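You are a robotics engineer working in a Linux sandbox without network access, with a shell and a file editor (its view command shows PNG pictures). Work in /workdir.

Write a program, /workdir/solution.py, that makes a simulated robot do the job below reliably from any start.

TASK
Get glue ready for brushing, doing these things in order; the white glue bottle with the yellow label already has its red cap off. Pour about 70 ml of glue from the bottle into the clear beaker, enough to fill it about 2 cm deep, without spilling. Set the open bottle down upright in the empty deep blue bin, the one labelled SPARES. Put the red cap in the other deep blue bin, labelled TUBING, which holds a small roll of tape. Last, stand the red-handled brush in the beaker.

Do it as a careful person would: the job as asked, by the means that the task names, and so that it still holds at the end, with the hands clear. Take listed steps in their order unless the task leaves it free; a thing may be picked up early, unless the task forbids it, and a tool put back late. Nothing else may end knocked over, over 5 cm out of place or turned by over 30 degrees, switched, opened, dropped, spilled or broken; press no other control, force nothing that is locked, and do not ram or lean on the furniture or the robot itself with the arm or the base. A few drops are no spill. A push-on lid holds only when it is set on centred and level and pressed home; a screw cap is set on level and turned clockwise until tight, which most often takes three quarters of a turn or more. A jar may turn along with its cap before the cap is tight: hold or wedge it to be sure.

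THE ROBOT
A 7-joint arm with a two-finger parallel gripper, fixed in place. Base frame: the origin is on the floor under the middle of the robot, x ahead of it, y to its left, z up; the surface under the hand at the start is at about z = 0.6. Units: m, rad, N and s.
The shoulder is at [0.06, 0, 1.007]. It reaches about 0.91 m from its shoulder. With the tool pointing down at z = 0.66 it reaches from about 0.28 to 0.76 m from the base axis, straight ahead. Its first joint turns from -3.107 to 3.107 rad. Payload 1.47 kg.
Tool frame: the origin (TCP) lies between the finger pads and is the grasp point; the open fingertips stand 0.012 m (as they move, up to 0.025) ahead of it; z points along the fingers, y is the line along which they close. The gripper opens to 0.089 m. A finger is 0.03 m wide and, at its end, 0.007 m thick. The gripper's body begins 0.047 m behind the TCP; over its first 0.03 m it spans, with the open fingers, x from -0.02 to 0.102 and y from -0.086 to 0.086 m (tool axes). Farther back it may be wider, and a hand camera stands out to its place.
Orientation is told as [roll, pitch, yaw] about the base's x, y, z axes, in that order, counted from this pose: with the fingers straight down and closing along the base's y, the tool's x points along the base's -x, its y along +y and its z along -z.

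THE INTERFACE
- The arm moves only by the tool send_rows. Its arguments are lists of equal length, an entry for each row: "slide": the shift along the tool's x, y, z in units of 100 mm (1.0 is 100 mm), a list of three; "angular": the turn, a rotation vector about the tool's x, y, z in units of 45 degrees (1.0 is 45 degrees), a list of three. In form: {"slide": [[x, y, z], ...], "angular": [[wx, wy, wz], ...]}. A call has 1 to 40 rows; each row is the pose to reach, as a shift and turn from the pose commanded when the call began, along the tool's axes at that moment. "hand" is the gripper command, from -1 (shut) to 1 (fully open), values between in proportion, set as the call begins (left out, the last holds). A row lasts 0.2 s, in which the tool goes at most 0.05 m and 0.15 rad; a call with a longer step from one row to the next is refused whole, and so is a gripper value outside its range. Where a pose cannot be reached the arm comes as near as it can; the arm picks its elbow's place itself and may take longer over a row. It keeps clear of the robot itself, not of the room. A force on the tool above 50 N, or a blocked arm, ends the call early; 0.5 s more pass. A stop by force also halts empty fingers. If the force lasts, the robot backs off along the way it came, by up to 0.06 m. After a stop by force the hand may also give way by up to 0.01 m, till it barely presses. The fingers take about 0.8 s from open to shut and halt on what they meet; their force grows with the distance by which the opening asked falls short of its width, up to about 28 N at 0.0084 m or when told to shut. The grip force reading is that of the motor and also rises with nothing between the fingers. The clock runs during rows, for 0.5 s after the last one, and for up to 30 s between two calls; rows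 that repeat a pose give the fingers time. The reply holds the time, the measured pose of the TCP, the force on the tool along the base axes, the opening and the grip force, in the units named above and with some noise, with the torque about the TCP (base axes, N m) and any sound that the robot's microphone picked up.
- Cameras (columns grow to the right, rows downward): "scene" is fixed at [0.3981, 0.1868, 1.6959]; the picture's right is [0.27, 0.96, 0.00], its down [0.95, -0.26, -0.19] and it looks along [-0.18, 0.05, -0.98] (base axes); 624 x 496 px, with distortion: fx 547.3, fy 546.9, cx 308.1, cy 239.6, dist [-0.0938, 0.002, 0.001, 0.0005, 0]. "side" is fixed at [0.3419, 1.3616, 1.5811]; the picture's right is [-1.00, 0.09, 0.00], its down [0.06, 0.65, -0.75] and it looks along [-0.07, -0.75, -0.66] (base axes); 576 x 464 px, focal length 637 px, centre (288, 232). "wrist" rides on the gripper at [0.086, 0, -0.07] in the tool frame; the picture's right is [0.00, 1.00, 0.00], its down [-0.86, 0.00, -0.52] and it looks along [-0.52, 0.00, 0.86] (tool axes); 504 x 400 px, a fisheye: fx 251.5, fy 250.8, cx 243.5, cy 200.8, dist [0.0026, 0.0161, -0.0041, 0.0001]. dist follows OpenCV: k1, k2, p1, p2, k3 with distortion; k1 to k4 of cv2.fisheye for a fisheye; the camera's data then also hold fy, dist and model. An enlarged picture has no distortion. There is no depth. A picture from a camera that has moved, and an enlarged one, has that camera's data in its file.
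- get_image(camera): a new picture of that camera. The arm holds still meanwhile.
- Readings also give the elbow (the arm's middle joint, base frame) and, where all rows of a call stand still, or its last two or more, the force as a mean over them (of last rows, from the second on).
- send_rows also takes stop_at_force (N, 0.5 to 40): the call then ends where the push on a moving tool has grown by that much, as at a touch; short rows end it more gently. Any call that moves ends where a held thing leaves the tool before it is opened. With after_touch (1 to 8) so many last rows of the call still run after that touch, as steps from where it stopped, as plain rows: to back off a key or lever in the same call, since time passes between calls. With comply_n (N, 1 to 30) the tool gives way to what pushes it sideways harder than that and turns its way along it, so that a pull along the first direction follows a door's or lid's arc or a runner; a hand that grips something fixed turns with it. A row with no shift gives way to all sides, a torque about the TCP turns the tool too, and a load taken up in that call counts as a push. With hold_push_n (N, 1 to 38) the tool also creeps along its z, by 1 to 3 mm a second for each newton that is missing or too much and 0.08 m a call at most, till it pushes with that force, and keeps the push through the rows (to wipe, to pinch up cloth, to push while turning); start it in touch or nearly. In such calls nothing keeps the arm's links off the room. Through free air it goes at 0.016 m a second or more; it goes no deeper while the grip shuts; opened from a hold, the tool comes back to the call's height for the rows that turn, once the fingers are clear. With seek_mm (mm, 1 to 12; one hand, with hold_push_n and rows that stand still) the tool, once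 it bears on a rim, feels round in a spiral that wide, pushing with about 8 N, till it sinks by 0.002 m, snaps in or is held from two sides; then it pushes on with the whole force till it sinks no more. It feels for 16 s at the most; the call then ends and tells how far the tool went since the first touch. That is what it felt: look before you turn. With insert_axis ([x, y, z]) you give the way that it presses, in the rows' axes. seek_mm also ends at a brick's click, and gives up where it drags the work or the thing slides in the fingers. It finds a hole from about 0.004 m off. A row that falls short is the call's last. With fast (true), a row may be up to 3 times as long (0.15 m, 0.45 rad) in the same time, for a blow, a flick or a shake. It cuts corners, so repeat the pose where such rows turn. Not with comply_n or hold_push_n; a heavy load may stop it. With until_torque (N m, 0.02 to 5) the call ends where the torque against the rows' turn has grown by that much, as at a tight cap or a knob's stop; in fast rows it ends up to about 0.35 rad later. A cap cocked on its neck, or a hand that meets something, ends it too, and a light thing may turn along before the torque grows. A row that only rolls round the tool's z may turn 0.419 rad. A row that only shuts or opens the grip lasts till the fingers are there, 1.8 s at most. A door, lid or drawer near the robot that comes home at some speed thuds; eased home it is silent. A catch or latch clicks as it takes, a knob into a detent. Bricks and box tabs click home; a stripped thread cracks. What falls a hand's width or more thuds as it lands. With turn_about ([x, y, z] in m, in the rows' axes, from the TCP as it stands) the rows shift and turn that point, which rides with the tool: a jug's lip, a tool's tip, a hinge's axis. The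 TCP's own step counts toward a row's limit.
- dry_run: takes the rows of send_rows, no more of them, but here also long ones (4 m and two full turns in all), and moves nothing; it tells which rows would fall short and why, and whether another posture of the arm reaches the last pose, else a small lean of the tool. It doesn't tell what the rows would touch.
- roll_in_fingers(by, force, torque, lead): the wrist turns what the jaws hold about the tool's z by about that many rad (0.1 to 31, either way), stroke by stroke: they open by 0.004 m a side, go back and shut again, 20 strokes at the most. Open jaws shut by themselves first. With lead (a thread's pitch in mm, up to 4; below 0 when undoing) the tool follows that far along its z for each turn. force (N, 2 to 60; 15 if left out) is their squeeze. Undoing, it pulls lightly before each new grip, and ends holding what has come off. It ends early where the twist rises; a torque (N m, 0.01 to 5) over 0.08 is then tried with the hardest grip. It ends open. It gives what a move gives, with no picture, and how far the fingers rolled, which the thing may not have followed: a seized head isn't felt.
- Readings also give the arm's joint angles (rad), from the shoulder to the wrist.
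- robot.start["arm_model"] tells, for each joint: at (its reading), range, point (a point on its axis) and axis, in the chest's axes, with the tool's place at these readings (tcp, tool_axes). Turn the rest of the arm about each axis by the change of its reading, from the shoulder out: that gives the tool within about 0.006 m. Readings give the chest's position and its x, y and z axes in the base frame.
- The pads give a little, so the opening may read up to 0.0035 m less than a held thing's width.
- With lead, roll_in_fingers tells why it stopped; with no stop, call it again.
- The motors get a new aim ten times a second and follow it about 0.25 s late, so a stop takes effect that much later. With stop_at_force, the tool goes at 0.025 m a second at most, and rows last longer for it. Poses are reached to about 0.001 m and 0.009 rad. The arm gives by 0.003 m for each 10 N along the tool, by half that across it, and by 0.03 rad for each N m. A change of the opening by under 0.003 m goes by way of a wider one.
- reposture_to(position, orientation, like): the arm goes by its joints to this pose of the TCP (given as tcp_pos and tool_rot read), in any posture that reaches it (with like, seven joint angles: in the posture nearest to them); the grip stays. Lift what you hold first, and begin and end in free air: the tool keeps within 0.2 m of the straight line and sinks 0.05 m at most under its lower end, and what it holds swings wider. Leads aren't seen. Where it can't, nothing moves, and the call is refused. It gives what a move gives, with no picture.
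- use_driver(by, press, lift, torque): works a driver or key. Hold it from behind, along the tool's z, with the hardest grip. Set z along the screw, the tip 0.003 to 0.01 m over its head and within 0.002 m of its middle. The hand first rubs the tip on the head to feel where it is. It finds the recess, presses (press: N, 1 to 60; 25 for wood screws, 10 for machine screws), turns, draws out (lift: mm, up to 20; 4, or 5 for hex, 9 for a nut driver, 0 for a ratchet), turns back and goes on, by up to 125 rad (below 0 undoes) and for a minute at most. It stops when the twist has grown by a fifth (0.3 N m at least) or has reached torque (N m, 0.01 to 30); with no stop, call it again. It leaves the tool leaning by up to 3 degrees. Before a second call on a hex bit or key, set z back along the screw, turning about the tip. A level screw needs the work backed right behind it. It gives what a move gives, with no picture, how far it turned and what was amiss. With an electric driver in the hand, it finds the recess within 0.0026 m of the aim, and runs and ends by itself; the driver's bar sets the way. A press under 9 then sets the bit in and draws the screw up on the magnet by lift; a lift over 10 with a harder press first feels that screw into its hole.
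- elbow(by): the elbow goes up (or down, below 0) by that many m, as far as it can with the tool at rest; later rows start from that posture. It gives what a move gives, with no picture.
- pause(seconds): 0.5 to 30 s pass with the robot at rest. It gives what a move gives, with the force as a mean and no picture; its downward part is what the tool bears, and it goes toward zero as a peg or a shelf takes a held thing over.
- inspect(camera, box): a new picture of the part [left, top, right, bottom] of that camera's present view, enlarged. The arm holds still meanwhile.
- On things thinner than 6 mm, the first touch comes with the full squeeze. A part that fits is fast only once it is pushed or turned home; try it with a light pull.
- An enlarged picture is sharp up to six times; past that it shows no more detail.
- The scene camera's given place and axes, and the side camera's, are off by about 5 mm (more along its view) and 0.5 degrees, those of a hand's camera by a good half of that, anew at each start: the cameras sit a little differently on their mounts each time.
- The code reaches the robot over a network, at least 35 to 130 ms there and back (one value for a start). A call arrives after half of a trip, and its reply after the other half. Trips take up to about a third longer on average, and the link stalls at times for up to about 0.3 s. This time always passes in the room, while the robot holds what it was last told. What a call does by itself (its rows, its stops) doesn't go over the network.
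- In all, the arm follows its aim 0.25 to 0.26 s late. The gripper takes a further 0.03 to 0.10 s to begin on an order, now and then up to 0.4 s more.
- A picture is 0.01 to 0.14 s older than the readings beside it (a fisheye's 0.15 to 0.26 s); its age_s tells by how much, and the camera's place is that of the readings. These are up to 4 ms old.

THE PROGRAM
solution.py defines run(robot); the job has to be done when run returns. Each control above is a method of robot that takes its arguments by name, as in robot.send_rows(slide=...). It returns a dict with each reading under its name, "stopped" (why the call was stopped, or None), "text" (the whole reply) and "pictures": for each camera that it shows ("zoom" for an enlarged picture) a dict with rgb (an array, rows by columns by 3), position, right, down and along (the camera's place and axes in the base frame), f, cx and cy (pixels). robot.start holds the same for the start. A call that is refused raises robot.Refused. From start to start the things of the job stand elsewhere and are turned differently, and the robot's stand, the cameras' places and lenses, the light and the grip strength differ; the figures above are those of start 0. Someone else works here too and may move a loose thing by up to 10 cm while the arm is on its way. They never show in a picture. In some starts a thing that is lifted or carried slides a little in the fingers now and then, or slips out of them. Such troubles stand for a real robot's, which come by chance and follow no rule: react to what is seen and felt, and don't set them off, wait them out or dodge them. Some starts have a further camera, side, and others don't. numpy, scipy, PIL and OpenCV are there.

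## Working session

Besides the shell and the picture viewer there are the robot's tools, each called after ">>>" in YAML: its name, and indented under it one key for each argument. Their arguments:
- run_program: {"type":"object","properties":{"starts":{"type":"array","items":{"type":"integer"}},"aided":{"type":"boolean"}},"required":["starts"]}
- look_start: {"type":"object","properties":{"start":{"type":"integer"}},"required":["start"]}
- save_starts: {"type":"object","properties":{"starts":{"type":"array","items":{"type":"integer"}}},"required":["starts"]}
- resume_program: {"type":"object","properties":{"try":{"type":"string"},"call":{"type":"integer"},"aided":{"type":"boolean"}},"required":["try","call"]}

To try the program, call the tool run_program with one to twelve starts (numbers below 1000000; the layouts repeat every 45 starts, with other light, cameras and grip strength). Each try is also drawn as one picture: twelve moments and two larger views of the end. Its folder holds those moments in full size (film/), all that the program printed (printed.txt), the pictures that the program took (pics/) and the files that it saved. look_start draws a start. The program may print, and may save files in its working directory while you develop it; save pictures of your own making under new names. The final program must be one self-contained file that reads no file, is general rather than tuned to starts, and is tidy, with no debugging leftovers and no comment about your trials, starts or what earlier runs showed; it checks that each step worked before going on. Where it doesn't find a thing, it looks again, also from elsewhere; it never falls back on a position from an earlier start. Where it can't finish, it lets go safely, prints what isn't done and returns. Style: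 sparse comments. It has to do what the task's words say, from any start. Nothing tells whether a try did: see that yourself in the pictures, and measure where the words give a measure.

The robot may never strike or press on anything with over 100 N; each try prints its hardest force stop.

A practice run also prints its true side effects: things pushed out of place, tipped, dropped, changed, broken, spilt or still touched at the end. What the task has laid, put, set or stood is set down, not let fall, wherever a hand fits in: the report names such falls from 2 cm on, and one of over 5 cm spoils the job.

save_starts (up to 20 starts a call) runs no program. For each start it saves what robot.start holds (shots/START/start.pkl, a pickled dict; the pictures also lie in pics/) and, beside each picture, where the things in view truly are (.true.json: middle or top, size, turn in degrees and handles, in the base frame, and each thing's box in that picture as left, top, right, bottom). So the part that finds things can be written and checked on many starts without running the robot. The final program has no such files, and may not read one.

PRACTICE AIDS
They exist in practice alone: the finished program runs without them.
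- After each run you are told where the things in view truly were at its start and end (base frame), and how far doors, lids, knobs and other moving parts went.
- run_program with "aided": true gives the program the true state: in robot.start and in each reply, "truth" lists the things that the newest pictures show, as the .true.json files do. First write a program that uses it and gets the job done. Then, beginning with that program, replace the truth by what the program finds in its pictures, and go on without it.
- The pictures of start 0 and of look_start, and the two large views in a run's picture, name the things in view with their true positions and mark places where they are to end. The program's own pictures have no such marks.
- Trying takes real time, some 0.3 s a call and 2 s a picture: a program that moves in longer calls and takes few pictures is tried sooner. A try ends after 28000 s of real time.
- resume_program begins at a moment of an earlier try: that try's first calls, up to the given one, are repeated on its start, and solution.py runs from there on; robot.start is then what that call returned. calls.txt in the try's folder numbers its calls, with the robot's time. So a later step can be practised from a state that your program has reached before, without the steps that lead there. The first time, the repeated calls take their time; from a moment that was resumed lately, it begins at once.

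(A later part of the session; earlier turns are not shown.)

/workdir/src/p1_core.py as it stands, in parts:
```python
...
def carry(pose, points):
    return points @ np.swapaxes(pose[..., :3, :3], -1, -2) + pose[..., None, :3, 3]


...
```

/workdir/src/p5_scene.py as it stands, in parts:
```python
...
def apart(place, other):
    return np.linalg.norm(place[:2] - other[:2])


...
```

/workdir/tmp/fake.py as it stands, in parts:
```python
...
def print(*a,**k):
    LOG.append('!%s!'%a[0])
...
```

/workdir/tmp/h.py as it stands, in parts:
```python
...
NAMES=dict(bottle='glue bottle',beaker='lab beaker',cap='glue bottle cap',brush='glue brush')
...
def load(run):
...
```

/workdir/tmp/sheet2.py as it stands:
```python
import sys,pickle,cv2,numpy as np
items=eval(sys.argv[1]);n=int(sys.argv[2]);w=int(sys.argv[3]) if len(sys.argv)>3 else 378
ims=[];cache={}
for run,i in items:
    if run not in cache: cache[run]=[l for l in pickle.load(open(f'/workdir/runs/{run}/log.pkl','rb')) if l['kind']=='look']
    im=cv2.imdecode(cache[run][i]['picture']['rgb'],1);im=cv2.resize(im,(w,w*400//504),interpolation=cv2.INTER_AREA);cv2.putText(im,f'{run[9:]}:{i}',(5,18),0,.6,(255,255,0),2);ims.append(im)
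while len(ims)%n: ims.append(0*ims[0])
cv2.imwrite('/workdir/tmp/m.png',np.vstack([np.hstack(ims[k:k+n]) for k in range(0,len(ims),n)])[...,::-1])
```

```bash
cd /workdir; cat > tmp/tl3.py <<'E'
exec(open('tmp/h.py').read())
run=sys.argv[1];a,b=float(sys.argv[2]),float(sys.argv[3]);names=sys.argv[4].split(',');L=pickle.load(open(f'runs/{run}/log.pkl','rb'));n=0;i=-1;t=0;rep=0
for l in L:
    if l['kind']=='call':
        n+=1;r=l['reply'];t=r.get('time',t);A=l['args']
        if a<=t<=b and len(sys.argv)>5 and l['name']=='send_rows' and (r.get('stopped') or 'hand' in A): print('   c%d t%.0f'%(n,t),'hand' if 'hand' in A else 'STOP',(np.array(r['tcp_pos'])*1000).round().astype(int),'gap',r['finger_gap'],'F',r['force'],r.get('sound',''))
    if l['kind']!='look': continue
    i+=1
    if not a<=t<=b or 'pose' not in l: continue
    T={m:x for m,k in NAMES.items() for x in l['truth'] or [] if x['name']==k};o=[]
    for m in names:
        s=m[:3]
        if m==l['held']:
            P=l['pose']@np.linalg.inv(l['grasp']);c=carry(P,np.array([[0,0,dict(bottle=.066,cap=.008,brush=.006)[m]]]))[0];s+='H tilt%.0f'%np.degrees(np.arccos(min(1,P[2,2])))
            if l['slide'] is not None: s+=' sl(%.0f,%.0f,%.0f,%.0f)'%(*(l['slide'][:3]*1000),np.degrees(l['slide'][3]))
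            if m in T: s+='/%d e%s'%(T[m]['tilt'],((c-T[m]['centre'])*1000).round().astype(int))
        else:
            if m in l['places']: s+=str((l['places'][m][:2]*1000).round().astype(int))
            if m in T: s+=' T%s'%(np.array(T[m]['centre'][:2])*1000).round().astype(int) if m not in l['places'] or apart(l['places'][m],np.array(T[m]['centre']))>.006 else ' e%.0f'%(1000*apart(l['places'][m],np.array(T[m]['centre'])))
        if l['shifts'].get(m,0)>.005: s+=' >%.0f'%min(999,1000*l['shifts'][m])
        if m in l['missing']: s+=' MISSING'
        o.append(s)
    print('%d%s c%d t%.0f z%.0f'%(i,l['camera'][0],n,t,1000*l['pose'][2,3]),' | '.join(o),'STANDS' if l.get('stands') else '')
E
python tmp/tl3.py 010_start26 440 900 brush,beaker 1
```

```text
37w c142 t442 z806 bruH tilt13 sl(-11,1,0,17)/4 e[ -2   3 -18] >33 | bea[633 429] e5 
38w c144 t447 z808 bruH tilt0 sl(-11,1,0,17)/17 e[  2  -1 -19] | bea[633 429] e5 
   c147 t460 STOP [444 433 634] gap 0.0224 F [-0.8, 0.0, 0.9] 
39w c148 t460 z634 bruH tilt3 sl(-15,1,0,20)/6 e[  1  -1 -12] >9 | bea[633 429] e5 
40w c155 t471 z918 bruH tilt76 sl(-15,1,0,20)/67 e[ 2 11 -5] | bea[633 429] e5 
41w c158 t475 z858 bruH tilt76 sl(-15,1,0,20)/68 e[ 2 10 -5] | bea[633 429] e5 
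42w c163 t490 z918 bruH tilt76 sl(-15,1,0,20)/60 e[ 4 17 -8] | bea[633 429] T[638 469] 
43s c164 t490 z918 bruH tilt76 sl(-15,1,0,20)/60 e[ 3 17 -8] | bea[633 429] T[638 469] 
44w c170 t498 z929 bruH tilt16 sl(-15,1,0,20)/32 e[  8   5 -17] | bea[633 429] T[638 469] MISSING 
45s c171 t498 z929 bruH tilt16 sl(-15,1,0,20)/32 e[  8   5 -17] | bea[635 472] e4 >44 
46w c178 t509 z921 bruH tilt25 sl(-15,1,0,20)/41 e[-11  -1 -16] | bea[635 472] e4 
47s c179 t509 z921 bruH tilt25 sl(-15,1,0,20)/41 e[-11  -1 -16] | bea[635 472] e4 
48w c183 t515 z929 bruH tilt16 sl(-15,1,0,21)/33 e[  0   9 -18] | bea[640 475] T[638 469] >6 
49s c184 t515 z929 bruH tilt16 sl(-15,1,0,21)/33 e[  0   9 -17] | bea[640 475] T[638 469] 
50w c189 t525 z918 bruH tilt75 sl(-14,1,0,20)/59 e[17 -1 -8] | bea[640 475] T[638 469] 
51w c192 t529 z856 bruH tilt71 sl(-13,1,0,14)/61 e[12  0 -7] >13 | bea[640 475] T[638 469] 
52w c195 t533 z916 bruH tilt76 sl(-13,1,0,14)/66 e[13  0 -6] | bea[640 475] T[638 469] 
53w c198 t538 z855 bruH tilt75 sl(-12,1,0,14)/66 e[12  0 -6] | bea[640 475] T[638 469] 
   c200 t544 STOP [634 475 772] gap 0.0219 F [-0.3, -0.3, -0.2] 
54w c202 t546 z916 bruH tilt76 sl(-14,1,0,13)/43 e[ 30   0 -21] | bea[640 475] T[652 469] 
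55s c203 t546 z916 bruH tilt76 sl(-14,1,0,13)/43 e[ 30   0 -21] | bea[640 475] T[652 469] 
56w c207 t551 z929 bruH tilt23 sl(-14,1,0,13)/56 e[-15  20 -27] | bea[640 475] T[652 469] 
57s c208 t551 z929 bruH tilt23 sl(-14,1,0,13)/56 e[-15  20 -27] | bea[640 475] T[652 469] 
58w c210 t554 z921 bruH tilt34 sl(-15,1,0,11)/65 e[-22  20 -21] | bea[640 475] T[652 469] 
59s c211 t554 z921 bruH tilt34 sl(-15,1,0,11)/65 e[-22  20 -21] | bea[640 475] T[652 469] 
60w c218 t565 z917 bruH tilt76 sl(-15,1,0,11)/45 e[ 23  20 -20] | bea[640 475] T[652 469] 
61w c221 t569 z855 bruH tilt76 sl(-15,1,0,11)/45 e[ 23  18 -20] | bea[640 475] T[652 469] 
62w c226 t584 z917 bruH tilt76 sl(-15,1,0,11)/45 e[ 23  19 -20] | bea[640 475] T[669 478] 
63s c227 t584 z917 bruH tilt76 sl(-15,1,0,11)/45 e[ 23  19 -19] | bea[640 475] T[669 478] 
64w c233 t592 z920 bruH tilt34 sl(-15,1,0,11)/65 e[-17  23 -22] | bea[640 475] T[669 478] 
65s c234 t592 z920 bruH tilt34 sl(-15,1,0,11)/65 e[-17  24 -22] | bea[640 475] T[669 478] 
66w c236 t595 z920 bruH tilt34 sl(-15,1,0,11)/65 e[-21  20 -21] | bea[640 475] T[669 478] 
67s c237 t595 z920 bruH tilt34 sl(-15,1,0,11)/65 e[-21  20 -21] | bea[640 475] T[669 478] 
68w c246 t609 z918 bruH tilt76 sl(-15,1,0,11)/45 e[  5  29 -20] | bea[640 475] T[669 478] 
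69w c249 t613 z856 bruH tilt76 sl(-15,1,0,11)/45 e[  5  29 -20] | bea[640 475] T[669 478] 
70w c254 t628 z918 bruH tilt76 sl(-15,1,0,11)/45 e[  6  29 -20] | bea[640 475] T[675 493] 
71s c255 t628 z918 bruH tilt76 sl(-15,1,0,11)/45 e[  6  29 -20] | bea[640 475] T[675 493] 
72w c260 t635 z929 bruH tilt26 sl(-15,1,0,11)/56 e[ 21  14 -25] | bea[640 475] T[675 493] MISSING 
73s c261 t635 z929 bruH tilt26 sl(-15,1,0,11)/56 e[ 21  14 -25] | bea[672 495] e4 >38 
74w c268 t646 z920 bruH tilt21 sl(-19,1,0,23)/65 e[-33  -2 -32] >30 | bea[672 495] e4 
75s c269 t646 z920 bruH tilt21 sl(-19,1,0,23)/65 e[-33  -2 -33] | bea[672 495] e4 
76w c273 t651 z929 bruH tilt13 sl(-19,1,0,23)/56 e[ -1  27 -36] | bea[677 499] T[675 493] >6 
77s c274 t651 z929 bruH tilt13 sl(-19,1,0,23)/56 e[ -1  27 -36] | bea[677 499] T[675 493] 
78w c279 t659 z923 bruH tilt78 sl(-20,1,0,25)/33 e[ 38  -1 -28] | bea[677 499] T[675 493] 
79w c282 t664 z862 bruH tilt75 sl(-20,1,0,24)/31 e[ 35   0 -30] | bea[677 499] T[675 493] 
   c285 t675 STOP [672 500 744] gap 0.0219 F [-0.1, -0.5, 0.3] 
80w c286 t675 z744 bruH tilt77 sl(-20,1,0,25)/32 e[ 37   0 -30] | bea[677 499] T[675 493] 
   c287 t677 hand [672 499 744] gap 0.0498 F [0.1, -0.1, 0.1] 
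81w c289 t679 z847 bru T[573 463] | bea[677 499] T[675 493] 
82w c291 t681 z928 bru T[573 463] | bea[677 499] T[675 493] 
83s c292 t681 z928 bru T[573 463] | bea[677 499] T[675 493] 
84w c296 t688 z929 bru T[573 463] | bea[677 499] T[675 493] 
85s c297 t688 z929 bru[571 463] e2 >999 | bea[677 499] T[675 493] 
86w c299 t694 z920 bru[571 463] e2 | bea[677 499] T[675 493] 
87s c300 t694 z920 bru[571 464] e2 | bea[677 499] T[675 493] 
88w c303 t699 z920 bru[576 464] e3 | bea[678 497] e5 
89s c304 t699 z920 bru[576 464] e3 | bea[678 497] e5 
   c305 t703 hand [492 370 921] gap 0.0598 F [-0.3, 0.0, 0.3] 
90w c308 t707 z795 bru[570 461] e3 >7 | bea[673 494] e2 >6 
91w c311 t714 z686 bru[570 462] e3 | bea[673 494] e2 
92w c314 t720 z627 bru[567 462] T[573 463] | bea[673 494] e2 
   c315 t722 hand [547 476 627] gap 0.0382 F [0.0, 0.0, 0.6] 
93w c316 t722 z627 bruH tilt0/1 e[-5  2  0] | bea[673 494] e2 
94w c318 t724 z800 bruH tilt0/1 e[-5  3 -1] | bea[675 494] e1 
95w c320 t729 z801 bruH tilt0/1 e[-4  4  0] | bea[675 494] e1 
   c323 t741 STOP [471 485 627] gap 0.0382 F [0.4, 0.1, 0.6] 
96w c324 t741 z627 bruH tilt0/1 e[-5  5  0] | bea[675 494] e1 
   c325 t743 hand [471 485 627] gap 0.0602 F [0.0, -0.1, 0.6] 
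97w c327 t746 z796 bru[491 462] e2 >6 | bea[675 494] e1 
   c328 t748 hand [471 485 796] gap 0.0602 F [-0.5, -1.3, -1.2] 
98w c330 t750 z800 bru[491 462] e2 MISSING | bea[675 494] e1 
99w c331 t750 z800 bru T[493 463] | bea[675 494] e1 
100s c332 t750 z800 bru T[493 463] | bea[675 494] e1 
101w c335 t755 z921 bru T[493 463] | bea[675 494] e1 
102s c336 t755 z921 bru[490 464] e3 >999 | bea[675 494] e1 
103w c338 t759 z921 bru[490 464] e3 MISSING | bea[675 494] e1 
104s c339 t759 z921 bru[491 464] e3 | bea[675 494] e1 
105w c341 t762 z921 bru[495 464] e3 | bea[675 494] e1 
106s c342 t762 z921 bru[495 464] e3 | bea[675 494] e1 
107w c345 t767 z800 bru[495 464] e3 MISSING | bea[675 494] e1 
108w c346 t767 z800 bru T[493 463] | bea[675 494] e1 
109s c347 t767 z800 bru T[493 463] | bea[675 494] e1 
110w c350 t772 z921 bru T[493 463] | bea[675 494] e1 
111s c351 t772 z921 bru[491 464] e3 >999 | bea[675 494] e1 
112w c353 t776 z920 bru[491 464] e3 MISSING | bea[675 494] e1 
113s c354 t776 z920 bru[491 464] e3 | bea[675 494] e1 
114w c356 t780 z921 bru[493 466] e3 | bea[675 494] e1 
115s c357 t780 z921 bru[493 466] e3 | bea[675 494] e1 
116w c360 t784 z800 bru[493 466] e3 MISSING | bea[675 494] e1 
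117w c363 t792 z691 bru[483 468] T[493 463] >9 | bea[675 494] e1 
   c365 t796 hand [537 422 800] gap 0.06 F [-0.2, 0.9, 0.9] 
118w c367 t797 z800 bru[483 468] T[493 463] MISSING | bea[675 494] e1 
119w c370 t805 z691 bru[484 469] T[493 463] | bea[675 494] e1 
120w c373 t810 z631 bru[484 469] T[493 463] | bea[675 494] e1 
   c374 t812 hand [527 424 630] gap 0.0227 F [-0.7, -0.5, -0.4] 
121w c375 t812 z630 bruH tilt0 sl(-6,-6,0,0)/0 e[-9  4  0] | bea[675 494] e1 
122w c377 t815 z806 bruH tilt0 sl(-6,-6,0,0)/0 e[-8  4  0] | bea[675 494] e1 
123w c383 t823 z922 bruH tilt74 sl(1,-6,0,-2)/76 e[ 2 -1 -5] >6 | bea[675 494] e1 
124w c386 t828 z856 bruH tilt76 sl(1,-6,0,-2)/78 e[ 3 -2 -4] | bea[675 494] e1 
   c389 t840 STOP [674 493 742] gap 0.0227 F [0.7, -0.7, 0.2] 
125w c390 t840 z742 bruH tilt75 sl(1,-6,0,-3)/78 e[ 2 -2 -5] | bea[675 494] e1 MISSING 
126w c392 t844 z917 bruH tilt75 sl(1,-6,0,-3)/78 e[ 3 -2 -4] | bea T[675 493] 
127s c393 t844 z917 bruH tilt75 sl(1,-6,0,-3)/78 e[ 3 -2 -4] | bea T[675 493] 
128w c396 t848 z929 bruH tilt30 sl(1,-6,0,-3)/32 e[ 1  4 -2] | bea T[675 493] 
129s c397 t848 z929 bruH tilt30 sl(1,-6,0,-3)/32 e[ 1  3 -2] | bea[672 495] e3 >999 
130w c404 t860 z920 bruH tilt18 sl(-2,-6,0,-6)/24 e[-9 -3  0] >10 | bea[672 495] e3 
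131s c405 t860 z920 bruH tilt18 sl(-2,-6,0,-6)/24 e[-9 -3  0] | bea[672 495] e3 
132w c409 t865 z928 bruH tilt30 sl(-1,-6,0,-2)/32 e[-3  6 -3] >9 | bea[677 498] e5 >5 
133s c410 t865 z928 bruH tilt30 sl(-1,-6,0,-2)/32 e[-3  5 -3] | bea[677 498] e5 
134w c413 t872 z919 bruH tilt76 sl(-1,-6,0,-2)/78 e[ 0 -3 -6] | bea[677 498] e5 
135w c416 t878 z858 bruH tilt76 sl(-1,-6,0,-2)/78 e[-1 -3 -5] | bea[677 498] e5 
   c419 t888 STOP [676 498 742] gap 0.0227 F [-1.1, 0.3, 0.5] 
136w c420 t888 z742 bruH tilt76 sl(-1,-6,0,-2)/78 e[ 0 -3 -5] | bea[677 498] e5 
   c421 t891 hand [676 498 742] gap 0.0499 F [-0.3, 0.1, 0.1] 
137w c423 t892 z800 bru T[692 503] | bea[670 492] e5 >9 STANDS
```

View /workdir/runs/010_start26/film.png

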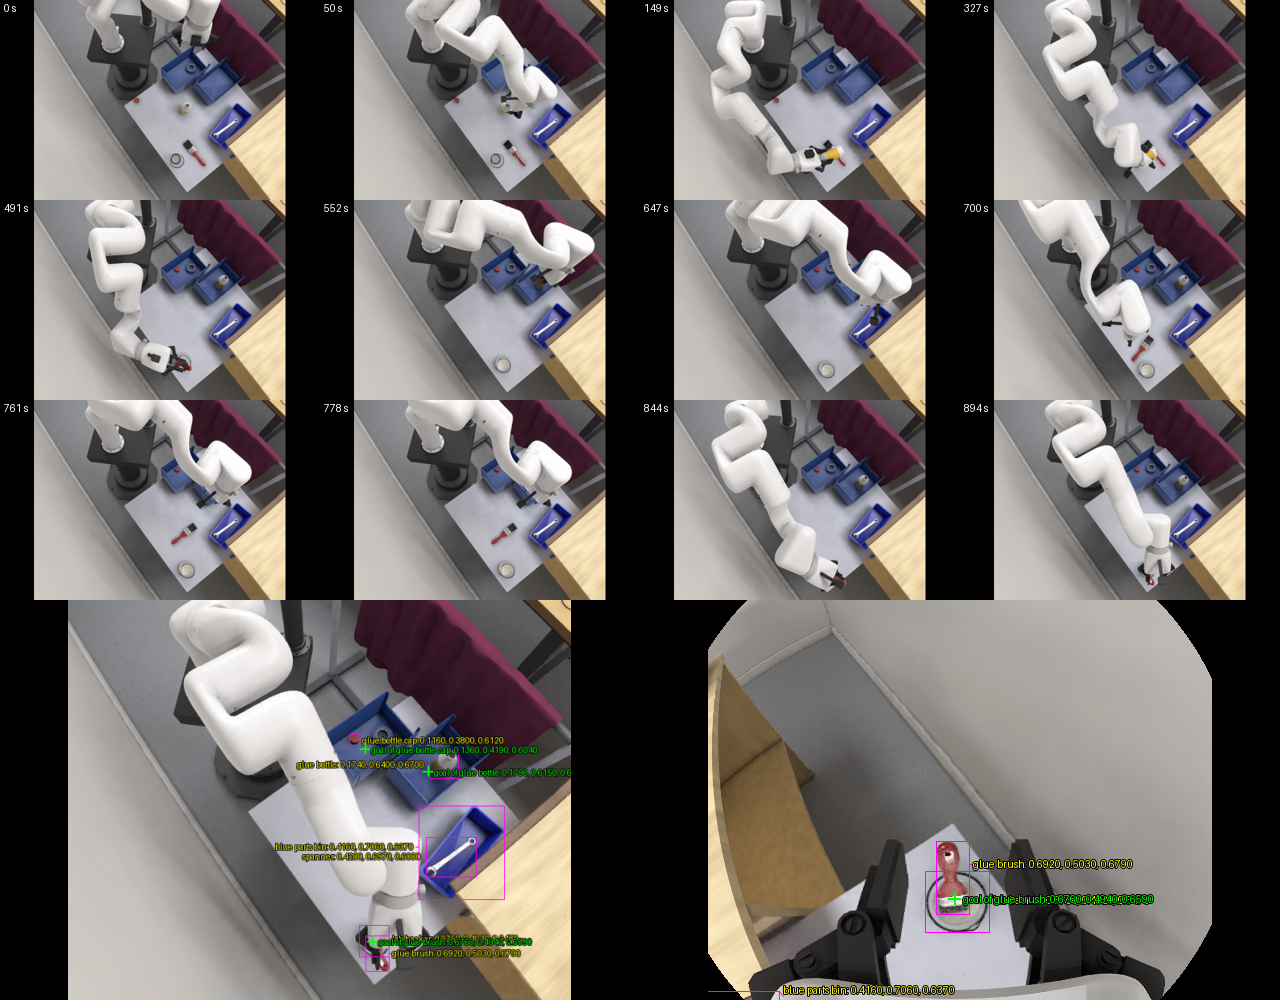

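```bash
cd /workdir; python tmp/tl3.py 010_start26 405 441 brush 1; python tmp/sheet2.py "[('010_start26',i) for i in (34,35,36,37,38,41,97,98,103,117,120,125)]" 4 378; cat > tmp/rt.py <<'E'
import pickle,sys,numpy as np
L=[l for l in pickle.load(open(f'/workdir/runs/{sys.argv[1]}/log.pkl','rb')) if l['kind']=='call'];o=[];t=0
for a,b in zip(L,L[1:]):
    d=b['real']-a['real']
    if d>15: o.append('%s@%.0f:%.0f'%(b['name'][:5],b['reply']['time'],d))
print(*o,'total %.0f'%(L[-1]['real']-L[0]['real']))
E
python tmp/rt.py 010_start13
```

```text
   c121 t408 hand [122 387 802] gap 0.06 F [0.1, 0.2, 1.0] 
32w c126 t414 z800 bru[590 537] e1 
33w c129 t422 z691 bru[590 535] e2 
34w c132 t427 z630 bru[590 538] e1 
   c133 t429 hand [623 567 630] gap 0.0224 F [-0.9, 0.1, 0.4] 
35w c134 t429 z630 bruH tilt0 sl(-1,1,0,0)/0 e[2 0 0] 
36w c136 t431 z804 bruH tilt4 sl(-4,1,0,4)/0 e[ 2  1 -5] >10 Traceback (most recent call last):
  File "/workdir/tmp/rt.py", line 5, in <module>
    if d>15: o.append('%s@%.0f:%.0f'%(b['name'][:5],b['reply']['time'],d))
                                                    ~~~~~~~~~~^^^^^^^^
KeyError: 'time'
```

View /workdir/tmp/m.png

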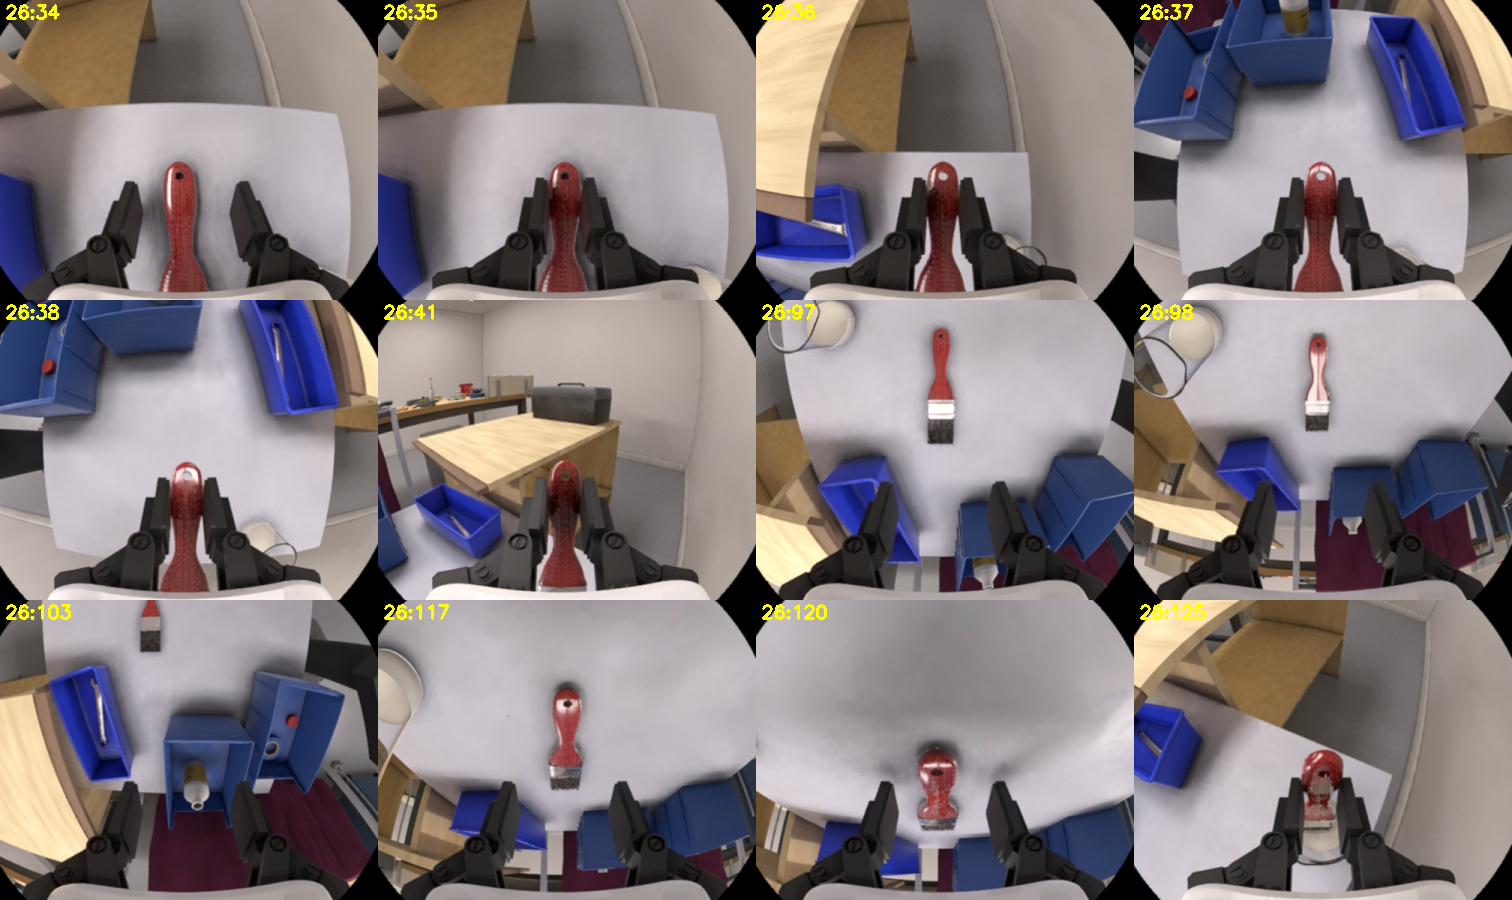

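```bash
cd /workdir; ls; ls src tmp exp; wc -l src/*; cat build.sh; cat tmp/ed.py; cat tmp/h.py
```

```text
build.sh
exp
pics
runs
shots
solution.py
src
start0
tmp
exp:
aided.py
base.py
brush_test.py
kin.py
spy.py

src:
p1_core.py
p2_see.py
p3_plan.py
p4_drive.py
p5_scene.py
p6_job.py

tmp:
bins0.pkl
bins1.pkl
c1.py
c2.py
calls.py
cam.py
d1.py
d2.py
d3.py
d4.py
e.py
ed.py
ev_cap_0.pkl
ev_cap_1.pkl
fake.py
h.py
lay.py
lib0.py
m.png
m1.png
m2.png
m3.png
m4.png
meas.py
mont.py
mp.py
near0.pkl
near1.pkl
o1.txt
o2.txt
o3.txt
p2_old.py
r.png
rect.py
rect2.py
replay.py
rt.py
sheet.py
sheet2.py
solution_aided.py
src_bak
t1.py
t10.py
t11.py
t12.py
t13.py
t14.py
t14r.py
t15.py
t15r.py
t16.py
t2.py
t3.py
t3r.py
t4.py
t5.py
t6.py
t7.py
t8.py
t9.py
t_see.py
tables0.pkl
tables30.pkl
tl.py
tl2.py
tl3.py
trays.pkl
  284 src/p1_core.py
  436 src/p2_see.py
  234 src/p3_plan.py
   59 src/p4_drive.py
  199 src/p5_scene.py
  315 src/p6_job.py
 1527 total
cd /workdir; cat src/p1_core.py src/p2_see.py src/p3_plan.py src/p4_drive.py src/p5_scene.py src/p6_job.py $1 > solution.py
C='/workdir/src/p1_core.py';S='/workdir/src/p2_see.py';P='/workdir/src/p3_plan.py';D='/workdir/src/p4_drive.py';W='/workdir/src/p5_scene.py';J='/workdir/src/p6_job.py'
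def sub(f,a,b,c=1):
    s=open(f).read();assert a in s,(f,a);open(f,'w').write(s.replace(a,b,c))
def cut(f,a,b,new):
    s=open(f).read();i=s.index(a);j=s.index(b,i) if b else len(s);open(f,'w').write(s[:i]+new+s[j:])
import sys,time,pickle,glob,types,os,warnings
exec(''.join(open('/workdir/src/'+f).read() for f in ['p1_core.py','p2_see.py','p3_plan.py','p4_drive.py','p5_scene.py']))
np.set_printoptions(precision=1,suppress=True,linewidth=200)
NAMES=dict(bottle='glue bottle',beaker='lab beaker',cap='glue bottle cap',brush='glue brush')
def runs(pat): return [os.path.basename(os.path.dirname(p)) for p in sorted(glob.glob('/workdir/runs/%s*/log.pkl'%pat))]
RUNS=runs('00[78]')
def load(run):
    L=pickle.load(open(f'/workdir/runs/{run}/log.pkl','rb'));S=[l for l in L if l['kind']=='start'][0];K=[l for l in L if l['kind']=='look']
    arm=Arm(S['start'])
    for k in K:
        k['picture']['rgb']=cv2.imdecode(k['picture']['rgb'],1)
        k['driver']=types.SimpleNamespace(pose=k['pose'],q=k['q'],gap=k['gap'],arm=arm,picture=lambda c,k=k:k['picture'])
        k['true']={n:t for n,m in NAMES.items() for t in k.get('truth') or [] if t['name']==m}
    casts={k['camera']:colour_cast(k['picture']) for k in K[:2]}
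    return S,K,casts,0
def view_of(k,casts,shift=0,hide=True):
    s=Scene.__new__(Scene);s.driver,s.casts,s.held,s.grasp=k['driver'],casts,k['held'],k['grasp']
    return s._view(k['camera'],k['picture'],hide)
```

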